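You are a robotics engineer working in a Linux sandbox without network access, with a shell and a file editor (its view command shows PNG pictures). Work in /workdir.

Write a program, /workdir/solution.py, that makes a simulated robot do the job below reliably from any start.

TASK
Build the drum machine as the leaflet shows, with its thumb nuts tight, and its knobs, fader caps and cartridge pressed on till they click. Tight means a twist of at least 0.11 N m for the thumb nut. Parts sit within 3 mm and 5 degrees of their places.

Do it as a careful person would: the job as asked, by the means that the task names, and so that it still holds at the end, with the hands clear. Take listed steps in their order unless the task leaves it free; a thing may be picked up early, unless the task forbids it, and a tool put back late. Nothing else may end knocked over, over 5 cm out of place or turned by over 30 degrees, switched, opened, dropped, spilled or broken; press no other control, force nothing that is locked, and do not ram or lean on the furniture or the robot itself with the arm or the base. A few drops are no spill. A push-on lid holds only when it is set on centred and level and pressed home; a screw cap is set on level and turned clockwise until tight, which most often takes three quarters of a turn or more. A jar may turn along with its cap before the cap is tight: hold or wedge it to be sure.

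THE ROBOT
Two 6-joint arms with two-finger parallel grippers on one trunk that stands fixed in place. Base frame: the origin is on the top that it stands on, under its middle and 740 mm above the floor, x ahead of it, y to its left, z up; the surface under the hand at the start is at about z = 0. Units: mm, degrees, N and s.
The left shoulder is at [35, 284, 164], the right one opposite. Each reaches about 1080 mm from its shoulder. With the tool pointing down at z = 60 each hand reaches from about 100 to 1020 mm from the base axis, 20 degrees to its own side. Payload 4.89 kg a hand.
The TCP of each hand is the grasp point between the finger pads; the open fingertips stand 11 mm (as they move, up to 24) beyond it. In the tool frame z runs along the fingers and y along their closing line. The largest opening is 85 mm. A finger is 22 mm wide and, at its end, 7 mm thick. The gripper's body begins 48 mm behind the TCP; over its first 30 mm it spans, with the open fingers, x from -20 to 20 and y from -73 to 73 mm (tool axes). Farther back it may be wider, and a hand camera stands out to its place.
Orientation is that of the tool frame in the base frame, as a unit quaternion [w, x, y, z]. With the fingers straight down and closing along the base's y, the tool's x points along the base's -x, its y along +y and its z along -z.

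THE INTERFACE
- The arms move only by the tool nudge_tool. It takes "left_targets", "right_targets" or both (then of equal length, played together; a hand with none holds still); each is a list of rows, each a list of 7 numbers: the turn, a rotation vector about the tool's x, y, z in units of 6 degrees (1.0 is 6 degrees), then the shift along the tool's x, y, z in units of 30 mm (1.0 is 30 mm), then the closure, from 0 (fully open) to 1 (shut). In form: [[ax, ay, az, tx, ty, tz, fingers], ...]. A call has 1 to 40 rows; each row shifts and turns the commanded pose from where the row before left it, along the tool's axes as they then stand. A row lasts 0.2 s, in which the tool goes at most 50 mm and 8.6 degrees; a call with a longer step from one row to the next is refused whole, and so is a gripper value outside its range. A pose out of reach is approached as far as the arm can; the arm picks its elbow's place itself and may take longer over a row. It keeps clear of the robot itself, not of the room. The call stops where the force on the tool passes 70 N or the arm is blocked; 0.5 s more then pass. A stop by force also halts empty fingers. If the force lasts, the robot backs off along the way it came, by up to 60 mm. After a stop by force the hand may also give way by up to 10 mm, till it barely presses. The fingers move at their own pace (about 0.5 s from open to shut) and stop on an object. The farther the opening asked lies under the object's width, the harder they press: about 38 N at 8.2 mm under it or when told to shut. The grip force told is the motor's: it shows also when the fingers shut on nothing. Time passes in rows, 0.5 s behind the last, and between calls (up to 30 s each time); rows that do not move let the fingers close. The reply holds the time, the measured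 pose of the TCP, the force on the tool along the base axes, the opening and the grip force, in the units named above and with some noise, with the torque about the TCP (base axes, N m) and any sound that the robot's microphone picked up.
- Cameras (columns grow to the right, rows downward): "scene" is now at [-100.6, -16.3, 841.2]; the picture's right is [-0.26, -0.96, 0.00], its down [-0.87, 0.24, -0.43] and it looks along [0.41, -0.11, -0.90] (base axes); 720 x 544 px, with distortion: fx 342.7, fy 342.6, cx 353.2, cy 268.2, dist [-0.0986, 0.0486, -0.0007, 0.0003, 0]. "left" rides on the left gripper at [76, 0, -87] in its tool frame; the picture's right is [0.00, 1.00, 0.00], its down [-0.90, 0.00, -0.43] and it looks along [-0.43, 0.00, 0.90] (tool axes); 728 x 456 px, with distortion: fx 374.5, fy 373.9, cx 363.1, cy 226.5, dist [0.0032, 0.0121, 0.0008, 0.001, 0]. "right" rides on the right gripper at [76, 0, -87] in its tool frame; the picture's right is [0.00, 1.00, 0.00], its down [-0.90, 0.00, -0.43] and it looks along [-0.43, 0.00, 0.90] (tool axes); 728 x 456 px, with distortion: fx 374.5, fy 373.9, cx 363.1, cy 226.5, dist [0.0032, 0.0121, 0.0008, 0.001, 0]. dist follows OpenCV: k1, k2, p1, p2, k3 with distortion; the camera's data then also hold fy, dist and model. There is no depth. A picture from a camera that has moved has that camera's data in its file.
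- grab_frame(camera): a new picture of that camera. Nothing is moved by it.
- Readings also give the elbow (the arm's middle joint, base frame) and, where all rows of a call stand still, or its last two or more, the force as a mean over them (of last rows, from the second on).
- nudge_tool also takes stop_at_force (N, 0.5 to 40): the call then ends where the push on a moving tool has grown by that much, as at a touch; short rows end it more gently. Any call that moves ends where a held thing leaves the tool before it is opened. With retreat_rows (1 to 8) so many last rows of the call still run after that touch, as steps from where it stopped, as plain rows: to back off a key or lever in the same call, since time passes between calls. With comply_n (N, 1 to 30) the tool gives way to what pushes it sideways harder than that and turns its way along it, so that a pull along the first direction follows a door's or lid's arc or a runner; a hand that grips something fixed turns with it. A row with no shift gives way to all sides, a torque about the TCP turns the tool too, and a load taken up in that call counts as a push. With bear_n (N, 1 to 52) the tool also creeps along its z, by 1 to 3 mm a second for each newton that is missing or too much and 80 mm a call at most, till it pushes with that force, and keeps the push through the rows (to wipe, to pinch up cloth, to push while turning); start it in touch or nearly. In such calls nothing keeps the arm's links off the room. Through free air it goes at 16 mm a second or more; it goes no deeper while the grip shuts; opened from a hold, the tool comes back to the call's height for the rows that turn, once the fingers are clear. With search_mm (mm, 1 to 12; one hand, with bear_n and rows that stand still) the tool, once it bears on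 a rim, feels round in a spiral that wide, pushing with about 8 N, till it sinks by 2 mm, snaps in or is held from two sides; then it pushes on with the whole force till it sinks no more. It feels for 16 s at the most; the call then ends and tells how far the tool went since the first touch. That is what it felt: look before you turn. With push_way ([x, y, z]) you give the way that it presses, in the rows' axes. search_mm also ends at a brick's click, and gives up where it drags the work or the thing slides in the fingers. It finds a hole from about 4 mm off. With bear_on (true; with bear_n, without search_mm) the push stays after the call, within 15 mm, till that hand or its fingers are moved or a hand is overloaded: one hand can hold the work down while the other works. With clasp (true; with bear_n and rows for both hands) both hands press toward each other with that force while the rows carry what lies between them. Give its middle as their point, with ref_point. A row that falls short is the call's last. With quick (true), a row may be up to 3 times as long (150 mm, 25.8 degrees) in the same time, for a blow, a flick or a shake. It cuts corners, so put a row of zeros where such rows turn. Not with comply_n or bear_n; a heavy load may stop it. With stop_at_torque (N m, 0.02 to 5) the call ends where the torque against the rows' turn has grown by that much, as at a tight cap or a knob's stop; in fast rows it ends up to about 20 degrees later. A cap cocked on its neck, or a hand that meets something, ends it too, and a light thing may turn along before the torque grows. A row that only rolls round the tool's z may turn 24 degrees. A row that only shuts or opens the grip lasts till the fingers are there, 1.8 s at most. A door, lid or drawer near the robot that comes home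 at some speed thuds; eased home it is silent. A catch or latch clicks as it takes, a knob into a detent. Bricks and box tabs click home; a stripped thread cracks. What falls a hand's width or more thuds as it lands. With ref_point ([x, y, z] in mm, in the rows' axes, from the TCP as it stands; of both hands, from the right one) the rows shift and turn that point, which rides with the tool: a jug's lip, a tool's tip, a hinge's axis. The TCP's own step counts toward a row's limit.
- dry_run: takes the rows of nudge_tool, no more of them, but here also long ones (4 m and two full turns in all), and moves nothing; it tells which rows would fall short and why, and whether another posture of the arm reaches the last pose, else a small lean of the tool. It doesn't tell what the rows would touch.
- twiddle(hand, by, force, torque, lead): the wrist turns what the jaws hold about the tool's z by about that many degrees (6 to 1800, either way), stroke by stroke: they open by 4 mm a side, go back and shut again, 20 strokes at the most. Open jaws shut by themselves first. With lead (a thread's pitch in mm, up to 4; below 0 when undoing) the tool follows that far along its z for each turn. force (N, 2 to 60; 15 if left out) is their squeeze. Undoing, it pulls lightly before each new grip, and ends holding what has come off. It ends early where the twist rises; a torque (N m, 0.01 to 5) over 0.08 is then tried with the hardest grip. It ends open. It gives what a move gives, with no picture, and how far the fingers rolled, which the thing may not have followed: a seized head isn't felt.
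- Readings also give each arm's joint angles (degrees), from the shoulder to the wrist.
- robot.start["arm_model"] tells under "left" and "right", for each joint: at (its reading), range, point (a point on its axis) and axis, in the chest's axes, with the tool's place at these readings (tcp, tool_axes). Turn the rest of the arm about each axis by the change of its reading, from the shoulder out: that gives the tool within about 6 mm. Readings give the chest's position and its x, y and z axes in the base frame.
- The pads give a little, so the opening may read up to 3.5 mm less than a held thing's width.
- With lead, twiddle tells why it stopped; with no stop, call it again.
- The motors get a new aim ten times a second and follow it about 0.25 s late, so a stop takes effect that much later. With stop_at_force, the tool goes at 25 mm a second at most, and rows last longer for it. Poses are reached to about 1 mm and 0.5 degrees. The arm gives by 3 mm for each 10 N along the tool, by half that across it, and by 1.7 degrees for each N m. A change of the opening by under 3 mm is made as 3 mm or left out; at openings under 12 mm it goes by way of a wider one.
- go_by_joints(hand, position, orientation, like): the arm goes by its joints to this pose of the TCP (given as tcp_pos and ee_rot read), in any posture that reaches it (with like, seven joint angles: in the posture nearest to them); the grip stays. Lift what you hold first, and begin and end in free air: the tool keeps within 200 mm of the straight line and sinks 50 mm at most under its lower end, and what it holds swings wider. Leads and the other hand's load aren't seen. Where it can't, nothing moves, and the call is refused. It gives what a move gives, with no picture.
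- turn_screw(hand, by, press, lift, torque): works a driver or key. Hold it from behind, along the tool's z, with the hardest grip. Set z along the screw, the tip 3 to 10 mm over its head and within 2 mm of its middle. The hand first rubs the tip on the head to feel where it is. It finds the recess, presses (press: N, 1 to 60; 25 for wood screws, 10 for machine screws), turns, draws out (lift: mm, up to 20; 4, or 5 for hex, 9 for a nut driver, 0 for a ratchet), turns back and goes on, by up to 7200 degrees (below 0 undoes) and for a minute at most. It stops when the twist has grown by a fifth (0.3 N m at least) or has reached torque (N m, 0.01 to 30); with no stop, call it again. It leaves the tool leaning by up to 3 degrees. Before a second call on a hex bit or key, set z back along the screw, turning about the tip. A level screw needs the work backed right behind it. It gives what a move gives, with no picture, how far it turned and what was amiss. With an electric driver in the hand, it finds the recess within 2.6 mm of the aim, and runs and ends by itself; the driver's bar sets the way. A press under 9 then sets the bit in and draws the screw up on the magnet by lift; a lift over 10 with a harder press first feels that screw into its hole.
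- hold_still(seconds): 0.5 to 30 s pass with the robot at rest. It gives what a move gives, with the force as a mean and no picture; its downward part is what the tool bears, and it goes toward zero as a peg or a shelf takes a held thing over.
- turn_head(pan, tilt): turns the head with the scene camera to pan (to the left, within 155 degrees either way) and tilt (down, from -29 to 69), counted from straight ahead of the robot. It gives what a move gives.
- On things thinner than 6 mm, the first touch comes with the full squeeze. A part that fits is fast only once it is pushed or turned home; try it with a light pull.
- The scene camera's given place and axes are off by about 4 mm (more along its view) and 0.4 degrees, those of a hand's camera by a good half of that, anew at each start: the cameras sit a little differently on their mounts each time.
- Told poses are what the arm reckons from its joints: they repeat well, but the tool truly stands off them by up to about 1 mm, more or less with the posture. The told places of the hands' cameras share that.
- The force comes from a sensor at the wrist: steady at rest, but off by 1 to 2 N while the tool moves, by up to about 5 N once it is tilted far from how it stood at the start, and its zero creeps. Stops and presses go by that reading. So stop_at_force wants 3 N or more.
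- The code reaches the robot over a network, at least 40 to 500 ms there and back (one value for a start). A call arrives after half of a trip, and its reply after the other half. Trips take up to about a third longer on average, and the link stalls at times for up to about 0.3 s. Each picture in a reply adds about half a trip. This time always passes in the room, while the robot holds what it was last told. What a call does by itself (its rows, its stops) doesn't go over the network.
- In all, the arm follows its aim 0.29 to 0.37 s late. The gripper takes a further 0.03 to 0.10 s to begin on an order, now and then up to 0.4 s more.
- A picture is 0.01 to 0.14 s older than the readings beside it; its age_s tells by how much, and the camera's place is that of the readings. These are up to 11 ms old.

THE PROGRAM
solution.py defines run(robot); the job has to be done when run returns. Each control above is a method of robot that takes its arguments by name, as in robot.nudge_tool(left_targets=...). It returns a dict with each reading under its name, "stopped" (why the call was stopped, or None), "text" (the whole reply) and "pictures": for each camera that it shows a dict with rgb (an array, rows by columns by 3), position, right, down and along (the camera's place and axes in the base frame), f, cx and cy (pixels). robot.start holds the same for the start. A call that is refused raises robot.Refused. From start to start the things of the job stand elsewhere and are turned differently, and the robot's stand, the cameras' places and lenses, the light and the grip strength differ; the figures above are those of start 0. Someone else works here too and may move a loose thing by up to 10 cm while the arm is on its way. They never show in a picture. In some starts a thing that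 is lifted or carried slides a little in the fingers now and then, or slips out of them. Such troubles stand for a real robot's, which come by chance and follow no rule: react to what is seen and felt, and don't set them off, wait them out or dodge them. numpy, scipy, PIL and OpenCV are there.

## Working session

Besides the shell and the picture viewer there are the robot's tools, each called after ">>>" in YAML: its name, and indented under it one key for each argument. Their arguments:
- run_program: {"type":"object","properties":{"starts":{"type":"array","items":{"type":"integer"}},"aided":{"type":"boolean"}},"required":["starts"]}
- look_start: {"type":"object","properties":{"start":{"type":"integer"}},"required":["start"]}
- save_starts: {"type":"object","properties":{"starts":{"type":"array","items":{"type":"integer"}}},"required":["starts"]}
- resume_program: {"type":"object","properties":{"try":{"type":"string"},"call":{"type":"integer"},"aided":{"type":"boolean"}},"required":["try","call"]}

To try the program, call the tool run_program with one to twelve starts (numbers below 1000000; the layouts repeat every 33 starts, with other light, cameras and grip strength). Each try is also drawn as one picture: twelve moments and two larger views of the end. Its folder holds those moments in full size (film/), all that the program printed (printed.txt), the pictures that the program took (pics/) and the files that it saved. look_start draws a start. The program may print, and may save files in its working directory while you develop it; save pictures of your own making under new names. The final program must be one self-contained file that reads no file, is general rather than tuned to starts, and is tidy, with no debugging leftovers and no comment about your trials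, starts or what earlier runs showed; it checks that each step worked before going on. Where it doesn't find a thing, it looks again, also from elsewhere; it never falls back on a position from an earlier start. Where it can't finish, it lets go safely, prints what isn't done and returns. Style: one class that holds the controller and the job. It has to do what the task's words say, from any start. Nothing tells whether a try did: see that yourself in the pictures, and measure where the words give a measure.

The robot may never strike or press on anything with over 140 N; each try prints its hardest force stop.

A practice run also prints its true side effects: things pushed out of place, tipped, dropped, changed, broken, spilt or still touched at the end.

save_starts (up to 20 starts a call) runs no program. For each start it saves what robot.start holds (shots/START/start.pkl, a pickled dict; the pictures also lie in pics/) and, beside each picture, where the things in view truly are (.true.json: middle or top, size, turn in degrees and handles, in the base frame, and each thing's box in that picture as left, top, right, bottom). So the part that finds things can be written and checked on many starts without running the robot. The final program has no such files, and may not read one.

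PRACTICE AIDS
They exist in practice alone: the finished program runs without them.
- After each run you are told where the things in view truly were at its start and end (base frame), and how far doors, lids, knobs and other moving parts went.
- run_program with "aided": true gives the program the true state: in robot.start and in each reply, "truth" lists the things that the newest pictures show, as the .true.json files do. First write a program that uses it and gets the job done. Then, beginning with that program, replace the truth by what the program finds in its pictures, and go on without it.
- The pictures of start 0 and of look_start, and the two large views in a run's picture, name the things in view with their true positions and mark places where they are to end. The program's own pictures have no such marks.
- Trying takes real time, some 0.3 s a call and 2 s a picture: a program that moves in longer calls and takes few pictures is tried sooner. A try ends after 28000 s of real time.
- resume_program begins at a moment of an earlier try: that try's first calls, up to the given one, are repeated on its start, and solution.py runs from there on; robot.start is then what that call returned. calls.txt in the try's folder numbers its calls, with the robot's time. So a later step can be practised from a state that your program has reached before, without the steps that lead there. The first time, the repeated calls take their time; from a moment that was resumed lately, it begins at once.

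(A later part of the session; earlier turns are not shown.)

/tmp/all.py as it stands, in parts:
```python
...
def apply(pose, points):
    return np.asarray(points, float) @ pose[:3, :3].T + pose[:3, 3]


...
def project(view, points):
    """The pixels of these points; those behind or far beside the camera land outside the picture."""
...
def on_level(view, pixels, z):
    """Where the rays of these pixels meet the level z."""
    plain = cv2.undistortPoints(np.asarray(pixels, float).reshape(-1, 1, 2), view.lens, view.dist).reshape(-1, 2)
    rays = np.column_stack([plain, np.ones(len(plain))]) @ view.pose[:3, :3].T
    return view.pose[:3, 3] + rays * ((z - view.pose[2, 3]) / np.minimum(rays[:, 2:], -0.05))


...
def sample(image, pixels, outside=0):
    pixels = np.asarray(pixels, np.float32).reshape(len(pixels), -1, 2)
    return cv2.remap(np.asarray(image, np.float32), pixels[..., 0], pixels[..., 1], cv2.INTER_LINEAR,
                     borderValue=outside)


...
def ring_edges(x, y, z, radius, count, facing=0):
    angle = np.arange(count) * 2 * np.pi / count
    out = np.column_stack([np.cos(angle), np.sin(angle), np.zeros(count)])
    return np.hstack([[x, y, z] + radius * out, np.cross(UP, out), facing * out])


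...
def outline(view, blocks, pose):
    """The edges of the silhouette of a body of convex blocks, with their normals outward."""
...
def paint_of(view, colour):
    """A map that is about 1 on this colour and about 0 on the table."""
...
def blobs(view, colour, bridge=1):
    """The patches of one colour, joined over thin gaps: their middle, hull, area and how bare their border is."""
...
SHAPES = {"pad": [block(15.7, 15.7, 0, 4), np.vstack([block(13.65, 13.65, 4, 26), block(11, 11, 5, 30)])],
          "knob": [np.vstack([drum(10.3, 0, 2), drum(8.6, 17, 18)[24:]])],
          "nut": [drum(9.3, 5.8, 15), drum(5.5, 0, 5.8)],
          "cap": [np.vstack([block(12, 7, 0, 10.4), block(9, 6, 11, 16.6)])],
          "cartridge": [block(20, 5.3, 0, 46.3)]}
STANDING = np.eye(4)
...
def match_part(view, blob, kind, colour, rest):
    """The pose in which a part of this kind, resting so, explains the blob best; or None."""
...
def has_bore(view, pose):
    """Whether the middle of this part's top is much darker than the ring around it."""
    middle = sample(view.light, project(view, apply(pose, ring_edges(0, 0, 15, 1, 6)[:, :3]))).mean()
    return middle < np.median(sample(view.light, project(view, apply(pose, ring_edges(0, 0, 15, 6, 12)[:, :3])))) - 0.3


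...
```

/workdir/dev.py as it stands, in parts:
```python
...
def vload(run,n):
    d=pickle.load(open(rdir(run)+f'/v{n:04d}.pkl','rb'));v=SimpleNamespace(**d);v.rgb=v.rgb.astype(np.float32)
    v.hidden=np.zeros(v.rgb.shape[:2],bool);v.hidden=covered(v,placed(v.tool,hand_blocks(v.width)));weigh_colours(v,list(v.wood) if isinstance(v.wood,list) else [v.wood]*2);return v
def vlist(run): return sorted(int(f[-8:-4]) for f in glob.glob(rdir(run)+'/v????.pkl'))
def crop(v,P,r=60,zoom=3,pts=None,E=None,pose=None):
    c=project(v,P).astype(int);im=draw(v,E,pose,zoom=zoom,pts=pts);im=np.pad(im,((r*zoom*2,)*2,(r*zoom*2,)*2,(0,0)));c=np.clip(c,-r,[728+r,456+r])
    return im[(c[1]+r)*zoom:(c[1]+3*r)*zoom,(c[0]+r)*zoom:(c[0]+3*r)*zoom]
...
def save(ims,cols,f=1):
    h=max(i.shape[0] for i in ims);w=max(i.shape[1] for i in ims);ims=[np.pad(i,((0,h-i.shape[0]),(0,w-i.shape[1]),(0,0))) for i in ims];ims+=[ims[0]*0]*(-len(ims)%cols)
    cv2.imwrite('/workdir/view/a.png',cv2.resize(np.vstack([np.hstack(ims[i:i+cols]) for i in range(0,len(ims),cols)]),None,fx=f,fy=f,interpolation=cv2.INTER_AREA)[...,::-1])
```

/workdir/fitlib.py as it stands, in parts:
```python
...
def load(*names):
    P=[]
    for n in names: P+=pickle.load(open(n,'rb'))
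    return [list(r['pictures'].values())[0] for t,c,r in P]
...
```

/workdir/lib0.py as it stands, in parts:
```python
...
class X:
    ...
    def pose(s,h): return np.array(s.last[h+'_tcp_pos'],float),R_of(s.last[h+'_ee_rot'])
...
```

>>> run_program:
  starts: [148,149,150,151,152,153,154,155,156,157,158,159]

```text
start 148: the program ran to its end; ended at 1899 s after 547 calls; force stops 0; side effects: none; picture: runs/049_start148/film.png
truly, at the start (base frame, mm): drum machine case middle [269.0, -122.0, 25.0], turned -86.0 degrees; red pad middle [468.0, 176.0, 15.0], turned 124.0 degrees; red pad middle [398.0, 120.0, 15.0], turned 68.0 degrees; yellow pad middle [-1.0, 131.0, 15.0], turned -75.0 degrees; yellow pad middle [95.0, 56.0, 15.0], turned -109.0 degrees; green pad middle [370.0, 186.0, 15.0], turned 81.0 degrees; green pad middle [117.0, -248.0, 15.0], turned 145.0 degrees; blue pad middle [334.0, 103.0, 15.0], turned 15.0 degrees; blue pad middle [119.0, -148.0, 15.0], turned -173.0 degrees; top panel middle [301.0, -478.0, 18.0], turned -100.0 degrees; thumb nut middle [418.0, -70.0, 8.0], turned 123.0 degrees; thumb nut middle [396.0, 47.0, 8.0], turned -32.0 degrees; thumb nut middle [220.0, 97.0, 8.0], turned 109.0 degrees; thumb nut middle [546.0, 180.0, 8.0], turned -131.0 degrees; red knob middle [376.0, 260.0, 9.0], turned -59.0 degrees; yellow knob middle [121.0, 229.0, 9.0], turned 164.0 degrees
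truly, at the end (base frame, mm): drum machine case middle [266.0, -120.0, 25.0], turned -85.0 degrees; red pad middle [203.0, -34.0, 29.0], turned 95.0 degrees; red pad middle [247.0, -29.0, 29.0], turned 95.0 degrees; yellow pad middle [207.0, -78.0, 29.0], turned -85.0 degrees; yellow pad middle [251.0, -74.0, 29.0], turned -84.0 degrees; green pad middle [211.0, -122.0, 29.0], turned 5.0 degrees; green pad middle [254.0, -117.0, 29.0], turned -175.0 degrees; blue pad middle [214.0, -165.0, 29.0], turned 5.0 degrees; blue pad middle [258.0, -161.0, 29.0], turned -175.0 degrees; top panel middle [266.0, -120.0, 52.0], turned -85.0 degrees; thumb nut middle [207.0, -256.0, 44.0], turned 72.0 degrees; thumb nut middle [324.0, 15.0, 44.0], turned -84.0 degrees; thumb nut middle [185.0, 3.0, 44.0], turned 84.0 degrees; thumb nut middle [346.0, -244.0, 44.0], turned 152.0 degrees; red knob middle [307.0, -24.0, 47.0], turned -103.0 degrees; yellow knob middle [311.0, -68.0, 47.0], turned 119.0 degrees
The drum machine is built.

start 149: the program ran to its end; ended at 1500 s after 503 calls; force stops 0; side effects: none; picture: runs/049_start149/film.png
truly, at the start (base frame, mm): drum machine case middle [313.0, -100.0, 25.0], turned -90.0 degrees; red pad middle [133.0, -32.0, 15.0], turned -35.0 degrees; red pad middle [336.0, 334.0, 15.0], turned -131.0 degrees; yellow pad middle [364.0, 122.0, 15.0], turned -148.0 degrees; yellow pad middle [193.0, 310.0, 15.0], turned 132.0 degrees; green pad middle [129.0, 129.0, 15.0], turned 61.0 degrees; green pad middle [367.0, 198.0, 15.0], turned 64.0 degrees; blue pad middle [163.0, 49.0, 15.0], turned -85.0 degrees; blue pad middle [473.0, 144.0, 15.0], turned -140.0 degrees; top panel middle [352.0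, -436.0, 18.0], turned -15.0 degrees; thumb nut middle [277.0, 254.0, 8.0], turned 3.0 degrees; thumb nut middle [80.0, 35.0, 8.0], turned 129.0 degrees; thumb nut middle [295.0, 95.0, 8.0], turned 22.0 degrees; red knob middle [501.0, 63.0, 9.0], turned -63.0 degrees; yellow knob middle [422.0, 189.0, 9.0], turned 0.0 degrees; green knob middle [451.0, 271.0, 9.0], turned -117.0 degrees
truly, at the end (base frame, mm): drum machine case middle [310.0, -101.0, 25.0], turned -90.0 degrees; red pad middle [299.0, -9.0, 29.0], turned -89.0 degrees; red pad middle [255.0, -9.0, 29.0], turned 0.0 degrees; yellow pad middle [255.0, -53.0, 29.0], turned -180.0 degrees; yellow pad middle [299.0, -53.0, 29.0], turned 90.0 degrees; green pad middle [300.0, -97.0, 29.0], turned 0.0 degrees; green pad middle [255.0, -97.0, 29.0], turned 90.0 degrees; blue pad middle [256.0, -141.0, 29.0], turned -90.0 degrees; blue pad middle [300.0, -141.0, 29.0], turned -180.0 degrees; top panel middle [310.0, -101.0, 52.0], turned -90.0 degrees; thumb nut middle [240.0, -231.0, 44.0], turned -77.0 degrees; thumb nut middle [380.0, -231.0, 44.0], turned 36.0 degrees; thumb nut middle [380.0, 29.0, 44.0], turned -17.0 degrees; thumb nut middle [240.0, 29.0, 44.0], turned 88.0 degrees; red knob middle [360.0, -9.0, 47.0], turned -54.0 degrees; yellow knob middle [360.0, -53.0, 47.0], turned -9.0 degrees
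The drum machine is built.

start 150: the program ran to its end; ended at 1635 s after 527 calls; force stops 0; side effects: none; picture: runs/049_start150/film.png
truly, at the start (base frame, mm): drum machine case middle [333.0, -294.0, 25.0], turned -90.0 degrees; red pad middle [131.0, 67.0, 15.0], turned 13.0 degrees; red pad middle [420.0, -35.0, 15.0], turned 164.0 degrees; yellow pad middle [197.0, -212.0, 15.0], turned 51.0 degrees; yellow pad middle [471.0, -235.0, 15.0], turned -15.0 degrees; green pad middle [472.0, 30.0, 15.0], turned -21.0 degrees; green pad middle [117.0, -117.0, 15.0], turned -37.0 degrees; blue pad middle [195.0, -98.0, 15.0], turned -100.0 degrees; blue pad middle [321.0, -67.0, 15.0], turned -94.0 degrees; top panel middle [261.0, -665.0, 18.0], turned -166.0 degrees; thumb nut middle [342.0, 20.0, 8.0], turned 165.0 degrees; thumb nut middle [416.0, 40.0, 8.0], turned -79.0 degrees; thumb nut middle [253.0, 0.0, 8.0], turned 3.0 degrees; red knob middle [384.0, 141.0, 9.0], turned 160.0 degrees; yellow knob middle [463.0, -135.0, 9.0], turned -64.0 degrees; green knob middle [159.0, -52.0, 9.0], turned 6.0 degrees
truly, at the end (base frame, mm): drum machine case middle [330.0, -292.0, 25.0], turned -90.0 degrees; red pad middle [276.0, -199.0, 29.0], turned -1.0 degrees; red pad middle [319.0, -200.0, 29.0], turned 180.0 degrees; yellow pad middle [275.0, -243.0, 29.0], turned 90.0 degrees; yellow pad middle [319.0, -243.0, 29.0], turned 0.0 degrees; green pad middle [275.0, -288.0, 29.0], turned -91.0 degrees; green pad middle [319.0, -288.0, 29.0], turned -1.0 degrees; blue pad middle [318.0, -332.0, 29.0], turned -90.0 degrees; blue pad middle [274.0, -332.0, 29.0], turned -91.0 degrees; top panel middle [329.0, -291.0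, 52.0], turned -91.0 degrees; thumb nut middle [261.0, -161.0, 44.0], turned 43.0 degrees; thumb nut middle [259.0, -421.0, 44.0], turned 104.0 degrees; thumb nut middle [399.0, -423.0, 44.0], turned -173.0 degrees; thumb nut middle [401.0, -163.0, 44.0], turned -63.0 degrees; red knob middle [380.0, -200.0, 47.0], turned 132.0 degrees; yellow knob middle [380.0, -244.0, 47.0], turned -75.0 degrees
The drum machine is built.

start 151: the program ran to its end; ended at 1751 s after 508 calls; force stops 0; side effects: none; picture: runs/049_start151/film.png
truly, at the start (base frame, mm): drum machine case middle [194.0, -162.0, 25.0], turned 8.0 degrees; red pad middle [318.0, 299.0, 15.0], turned 6.0 degrees; red pad middle [316.0, -2.0, 15.0], turned 7.0 degrees; yellow pad middle [392.0, 125.0, 15.0], turned 137.0 degrees; green pad middle [377.0, 245.0, 15.0], turned -132.0 degrees; green pad middle [470.0, -121.0, 15.0], turned 175.0 degrees; blue pad middle [571.0, 206.0, 15.0], turned 52.0 degrees; top panel middle [322.0, -427.0, 18.0], turned -12.0 degrees; thumb nut middle [434.0, 2.0, 8.0], turned 125.0 degrees; thumb nut middle [175.0, 168.0, 8.0], turned -127.0 degrees; thumb nut middle [288.0, 166.0, 8.0], turned -36.0 degrees; thumb nut middle [225.0, 306.0, 8.0], turned -19.0 degrees; red knob middle [417.0, -132.0, 9.0], turned 120.0 degrees; yellow knob middle [496.0, 101.0, 9.0], turned -130.0 degrees; green knob middle [325.0, 114.0, 9.0], turned 73.0 degrees; blue knob middle [37.0, 129.0, 9.0], turned -160.0 degrees
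truly, at the end (base frame, mm): drum machine case middle [193.0, -163.0, 25.0], turned 8.0 degrees; red pad middle [104.0, -188.0, 29.0], turned -82.0 degrees; red pad middle [110.0, -230.0, 29.0], turned 8.0 degrees; yellow pad middle [148.0, -180.0, 29.0], turned 98.0 degrees; yellow pad middle [154.0, -225.0, 29.0], turned -172.0 degrees; green pad middle [197.0, -218.0, 29.0], turned -172.0 degrees; green pad middle [191.0, -174.0, 29.0], turned -172.0 degrees; blue pad middle [234.0, -168.0, 29.0], turned 8.0 degrees; blue pad middle [241.0, -212.0, 29.0], turned 99.0 degrees; top panel middle [194.0, -162.0, 52.0], turned 9.0 degrees; thumb nut middle [75.0, -251.0, 44.0], turned 40.0 degrees; thumb nut middle [332.0, -213.0, 44.0], turned 153.0 degrees; thumb nut middle [55.0, -113.0, 44.0], turned -75.0 degrees; thumb nut middle [312.0, -75.0, 44.0], turned -78.0 degrees; red knob middle [95.0, -127.0, 47.0], turned 87.0 degrees; yellow knob middle [139.0, -121.0, 47.0], turned -180.0 degrees
The drum machine is built.

start 152: the program ran to its end; ended at 1560 s after 482 calls; force stops 0; side effects: none; picture: runs/049_start152/film.png
truly, at the start (base frame, mm): drum machine case middle [313.0, -200.0, 25.0], turned -90.0 degrees; red pad middle [349.0, 168.0, 15.0], turned -136.0 degrees; red pad middle [187.0, -91.0, 15.0], turned -11.0 degrees; yellow pad middle [235.0, 9.0, 15.0], turned -10.0 degrees; yellow pad middle [45.0, 204.0, 15.0], turned -84.0 degrees; green pad middle [605.0, 107.0, 15.0], turned 162.0 degrees; green pad middle [474.0, -219.0, 15.0], turned -138.0 degrees; blue pad middle [249.0, 124.0, 15.0], turned -52.0 degrees; blue pad middle [164.0, 64.0, 15.0], turned 39.0 degrees; top panel middle [262.0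, -564.0, 18.0], turned 92.0 degrees; thumb nut middle [445.0, 92.0, 8.0], turned -57.0 degrees; thumb nut middle [520.0, 179.0, 8.0], turned 144.0 degrees; thumb nut middle [349.0, 38.0, 8.0], turned 24.0 degrees; thumb nut middle [189.0, 0.0, 8.0], turned -13.0 degrees; red knob middle [133.0, -37.0, 9.0], turned -25.0 degrees; yellow knob middle [140.0, -217.0, 9.0], turned -158.0 degrees
truly, at the end (base frame, mm): drum machine case middle [311.0, -199.0, 25.0], turned -90.0 degrees; red pad middle [299.0, -107.0, 29.0], turned -180.0 degrees; red pad middle [255.0, -107.0, 29.0], turned 0.0 degrees; yellow pad middle [299.0, -152.0, 29.0], turned 0.0 degrees; yellow pad middle [255.0, -152.0, 29.0], turned -90.0 degrees; green pad middle [301.0, -195.0, 29.0], turned -180.0 degrees; green pad middle [256.0, -196.0, 29.0], turned -89.0 degrees; blue pad middle [301.0, -239.0, 29.0], turned -90.0 degrees; blue pad middle [256.0, -239.0, 29.0], turned 1.0 degrees; top panel middle [312.0, -200.0, 52.0], turned -90.0 degrees; thumb nut middle [382.0, -329.0, 44.0], turned -117.0 degrees; thumb nut middle [380.0, -69.0, 44.0], turned 80.0 degrees; thumb nut middle [242.0, -330.0, 44.0], turned -33.0 degrees; thumb nut middle [240.0, -70.0, 44.0], turned -34.0 degrees; red knob middle [361.0, -107.0, 47.0], turned -13.0 degrees; yellow knob middle [361.0, -151.0, 47.0], turned -127.0 degrees
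The drum machine is built.

start 153: the program ran to its end; ended at 1789 s after 563 calls; force stops 0; side effects: none; picture: runs/049_start153/film.png
truly, at the start (base frame, mm): drum machine case middle [316.0, -173.0, 25.0], turned -90.0 degrees; red pad middle [482.0, -149.0, 15.0], turned 122.0 degrees; red pad middle [288.0, 63.0, 15.0], turned -135.0 degrees; yellow pad middle [105.0, -165.0, 15.0], turned -175.0 degrees; yellow pad middle [276.0, 149.0, 15.0], turned -111.0 degrees; green pad middle [502.0, 140.0, 15.0], turned -11.0 degrees; green pad middle [418.0, 279.0, 15.0], turned 100.0 degrees; blue pad middle [139.0, 126.0, 15.0], turned -82.0 degrees; blue pad middle [351.0, 112.0, 15.0], turned -125.0 degrees; top panel middle [307.0, -515.0, 18.0], turned 87.0 degrees; thumb nut middle [455.0, -11.0, 8.0], turned -102.0 degrees; thumb nut middle [189.0, -89.0, 8.0], turned -112.0 degrees; thumb nut middle [50.0, 101.0, 8.0], turned -59.0 degrees; thumb nut middle [271.0, 282.0, 8.0], turned 49.0 degrees; red knob middle [477.0, 84.0, 9.0], turned -75.0 degrees; yellow knob middle [438.0, -90.0, 9.0], turned 12.0 degrees
truly, at the end (base frame, mm): drum machine case middle [314.0, -174.0, 25.0], turned -89.0 degrees; red pad middle [257.0, -82.0, 29.0], turned -179.0 degrees; red pad middle [301.0, -82.0, 29.0], turned -179.0 degrees; yellow pad middle [258.0, -127.0, 29.0], turned -179.0 degrees; yellow pad middle [302.0, -126.0, 29.0], turned -179.0 degrees; green pad middle [303.0, -170.0, 29.0], turned -89.0 degrees; green pad middle [259.0, -170.0, 29.0], turned 91.0 degrees; blue pad middle [303.0, -214.0, 29.0], turned -89.0 degrees; blue pad middle [259.0, -214.0, 29.0], turned -179.0 degrees; top panel middle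 [314.0, -175.0, 52.0], turned -89.0 degrees; thumb nut middle [382.0, -43.0, 44.0], turned -145.0 degrees; thumb nut middle [245.0, -304.0, 44.0], turned 170.0 degrees; thumb nut middle [385.0, -303.0, 44.0], turned -76.0 degrees; thumb nut middle [242.0, -44.0, 44.0], turned 12.0 degrees; red knob middle [363.0, -81.0, 47.0], turned -41.0 degrees; yellow knob middle [363.0, -125.0, 47.0], turned 1.0 degrees
The drum machine is built.

start 154: the program ran to its end; ended at 1571 s after 501 calls; force stops 0; side effects: none; picture: runs/049_start154/film.png
truly, at the start (base frame, mm): drum machine case middle [318.0, -215.0, 25.0], turned -90.0 degrees; red pad middle [99.0, 234.0, 15.0], turned 149.0 degrees; red pad middle [139.0, -85.0, 15.0], turned 1.0 degrees; yellow pad middle [98.0, 139.0, 15.0], turned 67.0 degrees; yellow pad middle [423.0, 58.0, 15.0], turned 80.0 degrees; green pad middle [389.0, 222.0, 15.0], turned 23.0 degrees; green pad middle [327.0, 37.0, 15.0], turned -51.0 degrees; blue pad middle [575.0, 184.0, 15.0], turned -123.0 degrees; blue pad middle [304.0, 219.0, 15.0], turned 171.0 degrees; top panel middle [337.0, -585.0, 18.0], turned -42.0 degrees; thumb nut middle [495.0, -56.0, 8.0], turned -143.0 degrees; thumb nut middle [86.0, -89.0, 8.0], turned 81.0 degrees; thumb nut middle [414.0, -4.0, 8.0], turned 8.0 degrees; thumb nut middle [235.0, 176.0, 8.0], turned 48.0 degrees; red knob middle [435.0, -187.0, 9.0], turned 59.0 degrees; yellow knob middle [510.0, 167.0, 9.0], turned 48.0 degrees
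truly, at the end (base frame, mm): drum machine case middle [316.0, -214.0, 25.0], turned -89.0 degrees; red pad middle [304.0, -122.0, 29.0], turned 91.0 degrees; red pad middle [260.0, -123.0, 29.0], turned 0.0 degrees; yellow pad middle [304.0, -166.0, 29.0], turned 1.0 degrees; yellow pad middle [261.0, -167.0, 29.0], turned 91.0 degrees; green pad middle [262.0, -211.0, 29.0], turned 1.0 degrees; green pad middle [305.0, -211.0, 29.0], turned -89.0 degrees; blue pad middle [262.0, -255.0, 29.0], turned -179.0 degrees; blue pad middle [306.0, -255.0, 29.0], turned -180.0 degrees; top panel middle [316.0, -215.0, 52.0], turned -89.0 degrees; thumb nut middle [245.0, -85.0, 44.0], turned 155.0 degrees; thumb nut middle [388.0, -343.0, 44.0], turned 59.0 degrees; thumb nut middle [248.0, -345.0, 44.0], turned -41.0 degrees; thumb nut middle [385.0, -83.0, 44.0], turned -6.0 degrees; red knob middle [365.0, -122.0, 47.0], turned 49.0 degrees; yellow knob middle [366.0, -166.0, 47.0], turned 18.0 degrees
The drum machine is built.

start 155: the program ran to its end; ended at 1693 s after 515 calls; force stops 0; side effects: none; picture: runs/049_start155/film.png
truly, at the start (base frame, mm): drum machine case middle [316.0, -265.0, 25.0], turned -94.0 degrees; red pad middle [125.0, -249.0, 15.0], turned -113.0 degrees; red pad middle [244.0, -67.0, 15.0], turned -58.0 degrees; yellow pad middle [220.0, 129.0, 15.0], turned 131.0 degrees; yellow pad middle [545.0, 115.0, 15.0], turned -156.0 degrees; green pad middle [274.0, 22.0, 15.0], turned -34.0 degrees; green pad middle [206.0, 58.0, 15.0], turned 163.0 degrees; blue pad middle [469.0, 40.0, 15.0], turned 0.0 degrees; blue pad middle [149.0, -137.0, 15.0], turned 33.0 degrees; thumb nut middle [353.0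, -54.0, 8.0], turned 110.0 degrees; thumb nut middle [381.0, -7.0, 8.0], turned -89.0 degrees; thumb nut middle [306.0, -29.0, 8.0], turned 122.0 degrees; thumb nut middle [417.0, -66.0, 8.0], turned 70.0 degrees; red knob middle [422.0, 58.0, 9.0], turned -21.0 degrees; yellow knob middle [478.0, -150.0, 9.0], turned 107.0 degrees; green knob middle [498.0, -43.0, 9.0], turned 67.0 degrees
truly, at the end (base frame, mm): drum machine case middle [314.0, -262.0, 25.0], turned -94.0 degrees; red pad middle [266.0, -167.0, 29.0], turned -94.0 degrees; red pad middle [309.0, -170.0, 29.0], turned -94.0 degrees; yellow pad middle [262.0, -210.0, 29.0], turned 86.0 degrees; yellow pad middle [306.0, -213.0, 29.0], turned 177.0 degrees; green pad middle [259.0, -254.0, 29.0], turned -94.0 degrees; green pad middle [303.0, -258.0, 29.0], turned 176.0 degrees; blue pad middle [300.0, -301.0, 29.0], turned -4.0 degrees; blue pad middle [256.0, -298.0, 29.0], turned -4.0 degrees; top panel middle [313.0, -262.0, 52.0], turned -94.0 degrees; thumb nut middle [253.0, -127.0, 44.0], turned 69.0 degrees; thumb nut middle [393.0, -138.0, 44.0], turned -138.0 degrees; thumb nut middle [374.0, -397.0, 44.0], turned 74.0 degrees; thumb nut middle [234.0, -387.0, 44.0], turned 7.0 degrees; red knob middle [370.0, -174.0, 47.0], turned -34.0 degrees; yellow knob middle [367.0, -218.0, 47.0], turned 92.0 degrees
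The drum machine is built.

start 156: the program ran to its end; ended at 1636 s after 535 calls; force stops 0; side effects: none; picture: runs/049_start156/film.png
truly, at the start (base frame, mm): drum machine case middle [322.0, -125.0, 25.0], turned -89.0 degrees; red pad middle [275.0, 137.0, 15.0], turned 31.0 degrees; red pad middle [576.0, 179.0, 15.0], turned 108.0 degrees; yellow pad middle [153.0, -59.0, 15.0], turned 113.0 degrees; yellow pad middle [300.0, 275.0, 15.0], turned -63.0 degrees; green pad middle [235.0, 299.0, 15.0], turned -138.0 degrees; green pad middle [464.0, -19.0, 15.0], turned 176.0 degrees; blue pad middle [217.0, 136.0, 15.0], turned -111.0 degrees; blue pad middle [483.0, 282.0, 15.0], turned -18.0 degrees; top panel middle [336.0, -491.0, 18.0], turned -121.0 degrees; thumb nut middle [507.0, -158.0, 8.0], turned 161.0 degrees; thumb nut middle [376.0, 64.0, 8.0], turned 69.0 degrees; thumb nut middle [362.0, 206.0, 8.0], turned -171.0 degrees; thumb nut middle [206.0, 73.0, 8.0], turned 115.0 degrees; red knob middle [439.0, 155.0, 9.0], turned 155.0 degrees; yellow knob middle [108.0, 53.0, 9.0], turned -137.0 degrees
truly, at the end (base frame, mm): drum machine case middle [318.0, -125.0, 25.0], turned -90.0 degrees; red pad middle [307.0, -34.0, 29.0], turned 0.0 degrees; red pad middle [263.0, -33.0, 29.0], turned 179.0 degrees; yellow pad middle [263.0, -77.0, 29.0], turned 90.0 degrees; yellow pad middle [307.0, -78.0, 29.0], turned -90.0 degrees; green pad middle [306.0, -122.0, 29.0], turned 180.0 degrees; green pad middle [262.0, -122.0, 29.0], turned 180.0 degrees; blue pad middle [262.0, -165.0, 29.0], turned -90.0 degrees; blue pad middle [307.0, -165.0, 29.0], turned 0.0 degrees; top panel middle [317.0, -125.0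, 52.0], turned -90.0 degrees; thumb nut middle [387.0, -256.0, 44.0], turned 109.0 degrees; thumb nut middle [388.0, 4.0, 44.0], turned 31.0 degrees; thumb nut middle [248.0, 5.0, 44.0], turned 156.0 degrees; thumb nut middle [247.0, -255.0, 44.0], turned 34.0 degrees; red knob middle [368.0, -34.0, 47.0], turned 143.0 degrees; yellow knob middle [368.0, -78.0, 47.0], turned -167.0 degrees
The drum machine is built.

start 157: the program ran to its end; ended at 1548 s after 522 calls; force stops 0; side effects: none; picture: runs/049_start157/film.png
truly, at the start (base frame, mm): drum machine case middle [307.0, -220.0, 25.0], turned -85.0 degrees; red pad middle [398.0, 203.0, 15.0], turned 155.0 degrees; red pad middle [324.0, 155.0, 15.0], turned -180.0 degrees; yellow pad middle [114.0, -252.0, 15.0], turned 15.0 degrees; yellow pad middle [59.0, 98.0, 15.0], turned -162.0 degrees; green pad middle [80.0, 31.0, 15.0], turned -168.0 degrees; green pad middle [70.0, -85.0, 15.0], turned 100.0 degrees; blue pad middle [243.0, 164.0, 15.0], turned 71.0 degrees; blue pad middle [498.0, 9.0, 15.0], turned -80.0 degrees; top panel middle [328.0, -622.0, 18.0], turned 23.0 degrees; thumb nut middle [451.0, -94.0, 8.0], turned 2.0 degrees; thumb nut middle [392.0, 103.0, 8.0], turned 41.0 degrees; thumb nut middle [203.0, 41.0, 8.0], turned -107.0 degrees; thumb nut middle [432.0, 43.0, 8.0], turned -70.0 degrees; red knob middle [361.0, 11.0, 9.0], turned -22.0 degrees; yellow knob middle [130.0, -122.0, 9.0], turned 37.0 degrees
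truly, at the end (base frame, mm): drum machine case middle [306.0, -221.0, 25.0], turned -86.0 degrees; red pad middle [244.0, -134.0, 29.0], turned 94.0 degrees; red pad middle [287.0, -131.0, 29.0], turned -176.0 degrees; yellow pad middle [247.0, -178.0, 29.0], turned 5.0 degrees; yellow pad middle [291.0, -174.0, 29.0], turned -175.0 degrees; green pad middle [251.0, -221.0, 29.0], turned 94.0 degrees; green pad middle [295.0, -218.0, 29.0], turned 94.0 degrees; blue pad middle [297.0, -262.0, 29.0], turned 4.0 degrees; blue pad middle [254.0, -265.0, 29.0], turned -86.0 degrees; top panel middle [305.0, -222.0, 52.0], turned -86.0 degrees; thumb nut middle [246.0, -356.0, 44.0], turned -57.0 degrees; thumb nut middle [226.0, -97.0, 44.0], turned -20.0 degrees; thumb nut middle [365.0, -86.0, 49.0], turned -140.0 degrees; thumb nut middle [385.0, -346.0, 44.0], turned -124.0 degrees; red knob middle [348.0, -126.0, 47.0], turned -29.0 degrees; yellow knob middle [352.0, -170.0, 47.0], turned 55.0 degrees
The drum machine is built.

start 158: the program ran to its end; ended at 1693 s after 557 calls; force stops 0; side effects: none; picture: runs/049_start158/film.png
truly, at the start (base frame, mm): drum machine case middle [322.0, -200.0, 25.0], turned -91.0 degrees; red pad middle [489.0, -123.0, 15.0], turned 106.0 degrees; red pad middle [279.0, 165.0, 15.0], turned -86.0 degrees; yellow pad middle [200.0, -208.0, 15.0], turned 174.0 degrees; yellow pad middle [121.0, -207.0, 15.0], turned 171.0 degrees; green pad middle [444.0, 162.0, 15.0], turned 70.0 degrees; green pad middle [316.0, 52.0, 15.0], turned 59.0 degrees; blue pad middle [405.0, 78.0, 15.0], turned -135.0 degrees; blue pad middle [337.0, 211.0, 15.0], turned 171.0 degrees; top panel middle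 [290.0, -571.0, 18.0], turned 24.0 degrees; thumb nut middle [380.0, 1.0, 8.0], turned 84.0 degrees; thumb nut middle [387.0, 134.0, 8.0], turned 112.0 degrees; thumb nut middle [199.0, 112.0, 8.0], turned -168.0 degrees; thumb nut middle [137.0, -60.0, 8.0], turned -108.0 degrees; red knob middle [136.0, 0.0, 9.0], turned -48.0 degrees; yellow knob middle [570.0, 108.0, 9.0], turned -93.0 degrees
truly, at the end (base frame, mm): drum machine case middle [321.0, -200.0, 25.0], turned -90.0 degrees; red pad middle [266.0, -107.0, 29.0], turned 90.0 degrees; red pad middle [311.0, -108.0, 29.0], turned -90.0 degrees; yellow pad middle [266.0, -152.0, 29.0], turned 179.0 degrees; yellow pad middle [310.0, -151.0, 29.0], turned 179.0 degrees; green pad middle [309.0, -195.0, 29.0], turned 0.0 degrees; green pad middle [266.0, -195.0, 29.0], turned 0.0 degrees; blue pad middle [309.0, -239.0, 29.0], turned 180.0 degrees; blue pad middle [265.0, -240.0, 29.0], turned 90.0 degrees; top panel middle [320.0, -201.0, 52.0], turned -90.0 degrees; thumb nut middle [250.0, -329.0, 44.0], turned 30.0 degrees; thumb nut middle [252.0, -69.0, 44.0], turned 90.0 degrees; thumb nut middle [392.0, -70.0, 44.0], turned 125.0 degrees; thumb nut middle [390.0, -330.0, 44.0], turned -132.0 degrees; red knob middle [371.0, -108.0, 47.0], turned -38.0 degrees; yellow knob middle [371.0, -152.0, 47.0], turned -123.0 degrees
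The drum machine is built.

start 159: the program ran to its end; ended at 1656 s after 505 calls; force stops 0; side effects: none; picture: runs/049_start159/film.png
truly, at the start (base frame, mm): drum machine case middle [313.0, -100.0, 25.0], turned -90.0 degrees; red pad middle [557.0, 255.0, 15.0], turned 163.0 degrees; red pad middle [230.0, 192.0, 15.0], turned -61.0 degrees; yellow pad middle [189.0, -187.0, 15.0], turned -72.0 degrees; yellow pad middle [488.0, 248.0, 15.0], turned -7.0 degrees; green pad middle [57.0, 103.0, 15.0], turned -2.0 degrees; green pad middle [273.0, 260.0, 15.0], turned -15.0 degrees; blue pad middle [450.0, -35.0, 15.0], turned 176.0 degrees; blue pad middle [157.0, -36.0, 15.0], turned 100.0 degrees; top panel middle [304.0, -492.0, 18.0], turned -21.0 degrees; thumb nut middle [441.0, 108.0, 8.0], turned -113.0 degrees; thumb nut middle [477.0, -102.0, 8.0], turned 97.0 degrees; thumb nut middle [430.0, 259.0, 8.0], turned -27.0 degrees; thumb nut middle [171.0, 287.0, 8.0], turned 59.0 degrees; red knob middle [190.0, 83.0, 9.0], turned 44.0 degrees; yellow knob middle [459.0, 326.0, 9.0], turned -109.0 degrees
truly, at the end (base frame, mm): drum machine case middle [309.0, -101.0, 25.0], turned -90.0 degrees; red pad middle [254.0, -9.0, 29.0], turned 180.0 degrees; red pad middle [298.0, -10.0, 29.0], turned -90.0 degrees; yellow pad middle [254.0, -53.0, 29.0], turned -90.0 degrees; yellow pad middle [297.0, -53.0, 29.0], turned 0.0 degrees; green pad middle [298.0, -98.0, 29.0], turned 0.0 degrees; green pad middle [254.0, -97.0, 29.0], turned -91.0 degrees; blue pad middle [253.0, -141.0, 29.0], turned 180.0 degrees; blue pad middle [298.0, -142.0, 29.0], turned 90.0 degrees; top panel middle [308.0, -102.0,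 52.0], turned -90.0 degrees; thumb nut middle [238.0, -231.0, 44.0], turned -174.0 degrees; thumb nut middle [378.0, -231.0, 44.0], turned 52.0 degrees; thumb nut middle [239.0, 29.0, 44.0], turned -53.0 degrees; thumb nut middle [379.0, 29.0, 44.0], turned -6.0 degrees; red knob middle [359.0, -9.0, 47.0], turned 14.0 degrees; yellow knob middle [359.0, -53.0, 47.0], turned -120.0 degrees
The drum machine is built.
```

```bash
cd /workdir; grep -n "^==\|fast\|insert" runs/049_start157/log.txt | sed -n 26,46p | cut -c1-150; awk '/^== 10/,/^== 11/' runs/049_start157/log.txt | cut -c1-260
```

```text
255:== 9 panel #209 t=455 cpu=9
297:== 10 thumb nut #242 t=528 cpu=19
316:  insert #258 knob True [ 0.5 -1.1 -7.4]  case [ 305.9 -221.     0.4  -85.5]
327:  fast #268 knob True 1.5 
329:== 11 thumb nut #269 t=578 cpu=20
348:  insert #285 nut True [1.1 0.2 4.5]  case [ 305.6 -222.1   -0.1  -85.3]
358:  fast #294 nut True -0.8 
360:== 12 thumb nut #295 t=780 cpu=21
379:  insert #311 nut True [0.4 0.1 5.5]  case [ 305.  -222.2   -0.2  -85.4]
389:  fast #320 nut True -0.5 
391:== 13 thumb nut #321 t=978 cpu=22
409:  insert #336 nut True [1.2 0.7 3.7]  case [ 304.9 -222.5    0.7  -85.5]
422:  fast #348 nut True -1.2 
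424:== 14 red knob #349 t=1171 cpu=22
443:  insert #365 knob True [ 1.3  0.  -6.7] snap case [ 304.7 -222.6    0.4  -85.5]
449:  fast #370 knob True -0.7 snap
451:== 15 yellow knob #371 t=1221 cpu=23
471:  insert #388 knob True [ 0.4  0.4 -0.8] snap case [ 304.9 -222.3    0.4  -85.4]
477:  fast #393 knob True -0.8 snap
479:== 16 green knob #394 t=1266 cpu=23
495:  insert #407 knob True [ 1.2  0.6 -2.7] snap case [ 304.5 -222.4    0.3  -85.4]
== 10 thumb nut #242 t=528 cpu=19
 take #242 yellow nut right [202.   41.8   0.    0.    0.   -0.3] cost 0  tool [ -0.   -0.  -70.3]
   .243 nudge r  [202.4, 42.5, 140.3] F [0.2, -0.2, 0.3] w 31.9  
   .244 look r
   .245 nudge r  [204.2, 39.5, 115.2] F [0.5, 0.0, 0.3] w 31.9  
   .246 nudge r {'stop_at_force': 6.0} [204.4, 39.7, 31.6] F [0.5, -0.2, 0.2] w 31.9  
   .247 nudge r  [204.4, 39.7, 31.5] F [0.6, -0.5, 0.3] w 19.5  
   .248 nudge r  [204.2, 39.7, 139.5] F [0.6, 0.1, -0.9] w 19.5  
   .249 nudge r  [367.3, -85.3, 139.0] F [-0.2, 0.2, -0.6] w 19.5  
   .250 look r
  held #250 knob [-0.8  0.1 -1.3] [-0.  -0.4 -0. ] 0.44 22 []
   .251 nudge r  [365.4, -85.6, 119.3] F [0.2, -0.5, 0.3] w 19.5  
   .252 nudge r {'stop_at_force': 6.0} [365.3, -85.5, 92.9] F [0.2, -0.1, 0.4] w 19.5  
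   .253 nudge r  [365.3, -85.5, 92.9] F [0.3, 0.0, 0.4] w 19.5  
   .254 nudge r  [366.4, -86.0, 92.9] F [0.4, 0.1, 0.1] w 19.5  
   .255 nudge r  [365.3, -85.5, 92.9] F [0.6, 0.1, -0.1] w 19.5  
   .256 nudge r {'stop_at_force': 5.0} [365.8, -85.1, 81.0] F [0.3, -0.2, 0.9] w 19.5 stopped in row 5 (right hand):  changed 
   .257 nudge r {'stop_at_force': 5.0} [365.7, -85.4, 80.6] F [0.2, -0.1, 0.3] w 19.5 stopped in row 3 (right hand):  changed 
   .258 nudge r {'bear_n': 25, 'search_mm': 3} [366.1, -86.8, 61.6] F [-0.9, -1.3, 2.1] w 19.1 stopped in row 6 (right hand): it sank and be {'he right tool went since the first touch': '[0.4, -1.8, -18.7]'}
  insert #258 knob True [ 0.5 -1.1 -7.4]  case [ 305.9 -221.     0.4  -85.5]
   .259 nudge r  [366.1, -86.8, 61.6] F [0.1, -0.4, 0.7] w 26.0  
   .260 nudge r  [366.1, -86.8, 61.6] F [0.1, -0.4, 0.9] w 26.0  
   .261 nudge r  [365.9, -86.2, 99.6] F [0.2, -0.6, 0.1] w 26.0  
   .262 nudge r  [365.9, -86.2, 99.5] F [0.0, -0.6, 0.3] w 0.0  
   .263 nudge r {'stop_at_force': 4.01} [366.5, -86.2, 81.1] F [0.3, -0.1, 1.3] w 0.0 stopped in row 7 (right hand):  changed 
   .264 nudge r {'bear_n': 32} [366.5, -86.2, 81.0] F [-7.0, -4.7, 30.2] w 0.0  
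   .265 nudge r  [365.4, -85.9, 89.0] F [0.6, 0.1, -0.3] w 0.0  
   .266 nudge r  [365.4, -85.9, 89.0] F [0.7, 0.0, -0.3] w 0.0  
   .267 nudge r  [365.5, -85.9, 89.0] F [0.7, 0.0, -0.3] w 0.0  
   .268 nudge r {'stop_at_force': 4.0} [365.7, -85.9, 81.3] F [0.3, -0.8, 2.0] w 0.0 stopped in row 4 (right hand):  changed 
  fast #268 knob True 1.5 
   .269 nudge r  [365.4, -86.1, 139.9] F [0.5, 0.1, -0.2] w 0.0  
== 11 thumb nut #269 t=578 cpu=20
```

```bash
cd /workdir && cat > s1.py <<'E'
from dev import *
v=vload('049_start157',244);P=np.array([203,41,10.])
ims=[crop(v,P,30,6)]
for blob in blobs(v,'yellow'):
    if np.linalg.norm(blob.middle-project(v,P))<20:
        print(blob.area,blob.bare,blob.cut)
        for kind in ('pad','knob','nut'):
            m=match_part(v,blob,kind,'yellow',STANDING)
            print(kind,m and (m.pose[:2,3],m.merit,has_bore(v,m.pose)))
            if m: ims.append(crop(v,P,30,6,pts=project(v,apply(m.pose,outline(v,SHAPES[kind],m.pose)[:,:3]))))
c=project(v,P).astype(int);p=paint_of(v,'yellow')[c[1]-30:c[1]+30,c[0]-30:c[0]+30]
ims.append(np.dstack([cv2.resize((p*200).astype(np.uint8),None,fx=6,fy=6,interpolation=cv2.INTER_NEAREST)]*3))
save(ims,4)
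E
python s1.py; for k in nut knob; do echo $k; grep -h -A6 " take .* yellow $k" runs/04[069]*/log.txt | grep "^   \." | awk '{print $NF}' | grep -E "^(1[5-9]|2[01])\." | sort -n | uniq -c | tr '\n' ';'; echo; done
```

```text
819.5 1.0 0.0
pad None
knob (array([204.31,  39.34]), np.float64(0.4633062629423832), np.False_)
nut (array([203.23,  41.9 ]), np.float64(0.9146949000754595), np.False_)
nut
     11 19.1;     11 19.2;      4 19.4;     40 19.5;     58 19.6;     17 19.7;     23 19.9;     61 20.0;     14 20.1;
knob
      3 18.7;      4 18.8;      1 18.9;     11 19.1;     16 19.2;      2 19.3;      4 19.5;     16 19.6;      4 19.7;
```

View /workdir/view/a.png

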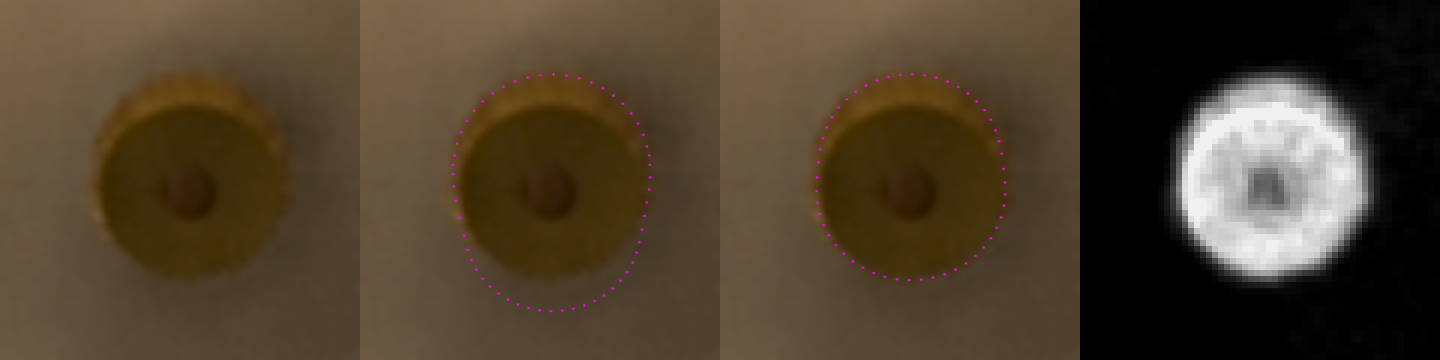

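```bash
cd /workdir && cat > s1.py <<'E'
from dev import *
out=[]
for run in sorted(r.split('/')[-1] for p in sys.argv[2:] for r in glob.glob(f'runs/{p}_*')):
    k=int(run.split('start')[1]);T={}
    for f in glob.glob(f'shots/{k%33}/pics/*.true.json'):
        for t in json.load(open(f))['things']:
            if t['name'] in('thumb nut','yellow knob'): T[tuple(t['centre'][:2])]=t['name'].split()[1]
    for n in vlist(run):
        v=vload(run,n)
        for blob in blobs(v,'yellow'):
            if blob.cut>.1 or blob.bare<.35: continue
            s=on_level(v,blob.middle,9)[0][:2];near=[kk for p,kk in T.items() if np.linalg.norm(s-p)<9]
            if not near: continue
            M={kk:match_part(v,blob,kk,'yellow',STANDING) for kk in('nut','knob')}
            def bore(m):
                if m is None: return 0
                return np.median(sample(v.light,project(v,apply(m.pose,ring_edges(0,0,15,6,12)[:,:3]))))-sample(v.light,project(v,apply(m.pose,ring_edges(0,0,15,1,6)[:,:3]))).mean()
            if M['nut'] or M['knob']: out.append((run,n,near[0],(M['nut'] or M['knob']).scale,*[M[kk].merit if M[kk] else 0 for kk in M],bore(M['nut']),bore(M['knob']),s))
pickle.dump(out,open(sys.argv[1],'wb'))
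E
export OMP_NUM_THREADS=1 OPENBLAS_NUM_THREADS=1; (timeout 560 python s1.py y1.pkl 049 040 & timeout 560 python s1.py y2.pkl 046 038; wait); cat > s2.py <<'E'
import pickle,numpy as np
D=pickle.load(open('y1.pkl','rb'))+pickle.load(open('y2.pkl','rb'))
np.set_printoptions(suppress=True,precision=2,linewidth=150)
A=np.array([[d[2]=='nut',*d[3:8]] for d in D]);nut=A[:,0]>0;b=np.maximum(A[:,4],A[:,5]);dm=A[:,2]-A[:,3]
for lo,hi in((0,.7),(.7,1.1),(1.1,3)):
    for name,m in(('nut',nut),('knob',~nut)):
        m=m&(A[:,1]>lo)&(A[:,1]<=hi);q=[0,1,5,50,95,99,100]
        print(lo,name,m.sum(),'dm',np.percentile(dm[m],q),'bore',np.percentile(b[m],q))
def errs(isnut):
    ok=np.where(isnut,A[:,2],A[:,3])>.45
    return 'wrong n>k %d k>n %d, dropped %d'%((nut&~isnut&ok).sum(),(~nut&isnut&ok).sum(),(~ok).sum())
print('old',errs(b>.3))
for t in(.1,.15,.2,.25,.3):
    for w in(0,.2,.35,.5,1): print(t,w,errs(np.minimum(b,.7)+w*dm>t),end=' | ')
    print()
E
python s2.py
```

```text
0 nut 57 dm [0.23 0.26 0.41 0.89 0.97 0.98 0.98] bore [0.32 0.42 0.61 0.89 1.26 1.4  1.48]
0 knob 19 dm [-0.93 -0.93 -0.91 -0.85 -0.72 -0.45 -0.38] bore [-0.06 -0.05 -0.01  0.    0.    0.    0.  ]
0.7 nut 866 dm [-0.19 -0.06  0.01  0.5   0.95  0.97  0.98] bore [-0.23  0.48  0.6   1.05  1.54  1.73  2.37]
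0.7 knob 206 dm [-0.94 -0.93 -0.93 -0.81  0.03  0.13  0.14] bore [-0.05 -0.04 -0.02  0.    0.    0.01  0.01]
1.1 nut 1092 dm [-0.15 -0.05  0.12  0.73  0.9   0.94  0.96] bore [0.   0.65 0.85 1.39 1.88 2.22 3.06]
1.1 knob 374 dm [-0.94 -0.94 -0.93 -0.83 -0.32 -0.06  0.03] bore [-0.03 -0.02 -0.01  0.    0.01  0.02  0.03]
old wrong n>k 2 k>n 0, dropped 9
0.1 0 wrong n>k 1 k>n 0, dropped 8 | 0.1 0.2 wrong n>k 1 k>n 0, dropped 6 | 0.1 0.35 wrong n>k 1 k>n 0, dropped 5 | 0.1 0.5 wrong n>k 0 k>n 0, dropped 5 | 0.1 1 wrong n>k 0 k>n 4, dropped 4 | 
0.15 0 wrong n>k 1 k>n 0, dropped 8 | 0.15 0.2 wrong n>k 1 k>n 0, dropped 7 | 0.15 0.35 wrong n>k 1 k>n 0, dropped 5 | 0.15 0.5 wrong n>k 1 k>n 0, dropped 5 | 0.15 1 wrong n>k 0 k>n 0, dropped 5 | 
0.2 0 wrong n>k 1 k>n 0, dropped 8 | 0.2 0.2 wrong n>k 1 k>n 0, dropped 8 | 0.2 0.35 wrong n>k 1 k>n 0, dropped 7 | 0.2 0.5 wrong n>k 1 k>n 0, dropped 5 | 0.2 1 wrong n>k 0 k>n 0, dropped 5 | 
0.25 0 wrong n>k 2 k>n 0, dropped 9 | 0.25 0.2 wrong n>k 1 k>n 0, dropped 8 | 0.25 0.35 wrong n>k 1 k>n 0, dropped 7 | 0.25 0.5 wrong n>k 1 k>n 0, dropped 6 | 0.25 1 wrong n>k 0 k>n 0, dropped 5 | 
0.3 0 wrong n>k 2 k>n 0, dropped 9 | 0.3 0.2 wrong n>k 2 k>n 0, dropped 8 | 0.3 0.35 wrong n>k 1 k>n 0, dropped 8 | 0.3 0.5 wrong n>k 1 k>n 0, dropped 7 | 0.3 1 wrong n>k 1 k>n 0, dropped 5 | 
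```

```bash
cd /workdir && grep -h "fast #" runs/0{38,39,40,45,46,49,37,35,36}_*/log.txt 2>/dev/null | awk '{k=$3" "$4" "($6==""?"nosound":$6); n[k]++; if(!(k in lo)||$5<lo[k])lo[k]=$5; if(!(k in hi)||$5>hi[k])hi[k]=$5} END{for(k in n)print k,n[k],lo[k],hi[k]}' | sort; grep -H "fast #" runs/0{38,39,40,45,46,49,37,35,36}_*/log.txt 2>/dev/null | grep -E "knob|cap|cartridge" | grep -v snap; CUT=1; for f in runs/049_*/log.txt; do echo "$f: $(grep -E '^ *!(LOST|take|insert|fast|recover|leave|fly|case|#)' $f | awk '{print $1}' | sed 's/#.*//' | sort | uniq -c | tr -s ' \n' ' ')"; done
```

```text
cap True snap 107 -0.8 0.8
cartridge False nosound 1 13.3 13.3
cartridge True snap 50 -0.7 0.8
knob True nosound 1 1.5 1.5
knob True snap 214 -2.3 0.8
nut True nosound 215 -2.0 0.5
pad False nosound 7 3.5 5.8
pad True nosound 490 -1.8 0.9
runs/038_start103/log.txt:  !fast #568 cartridge False 13.3 
runs/049_start157/log.txt:  fast #268 knob True 1.5 
runs/049_start148/log.txt:  1 ! 2 !LOST 1 !recover 2 !take 
runs/049_start149/log.txt: 
runs/049_start150/log.txt:  1 !LOST 3 !take 
runs/049_start151/log.txt: 
runs/049_start152/log.txt: 
runs/049_start153/log.txt:  1 ! 2 !LOST 1 !recover 3 !take 
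runs/049_start154/log.txt: 
runs/049_start155/log.txt: 
runs/049_start156/log.txt:  1 !LOST 2 !take 
runs/049_start157/log.txt:  1 !case 
runs/049_start158/log.txt:  1 ! 2 !LOST 1 !recover 2 !take 
runs/049_start159/log.txt: 
```

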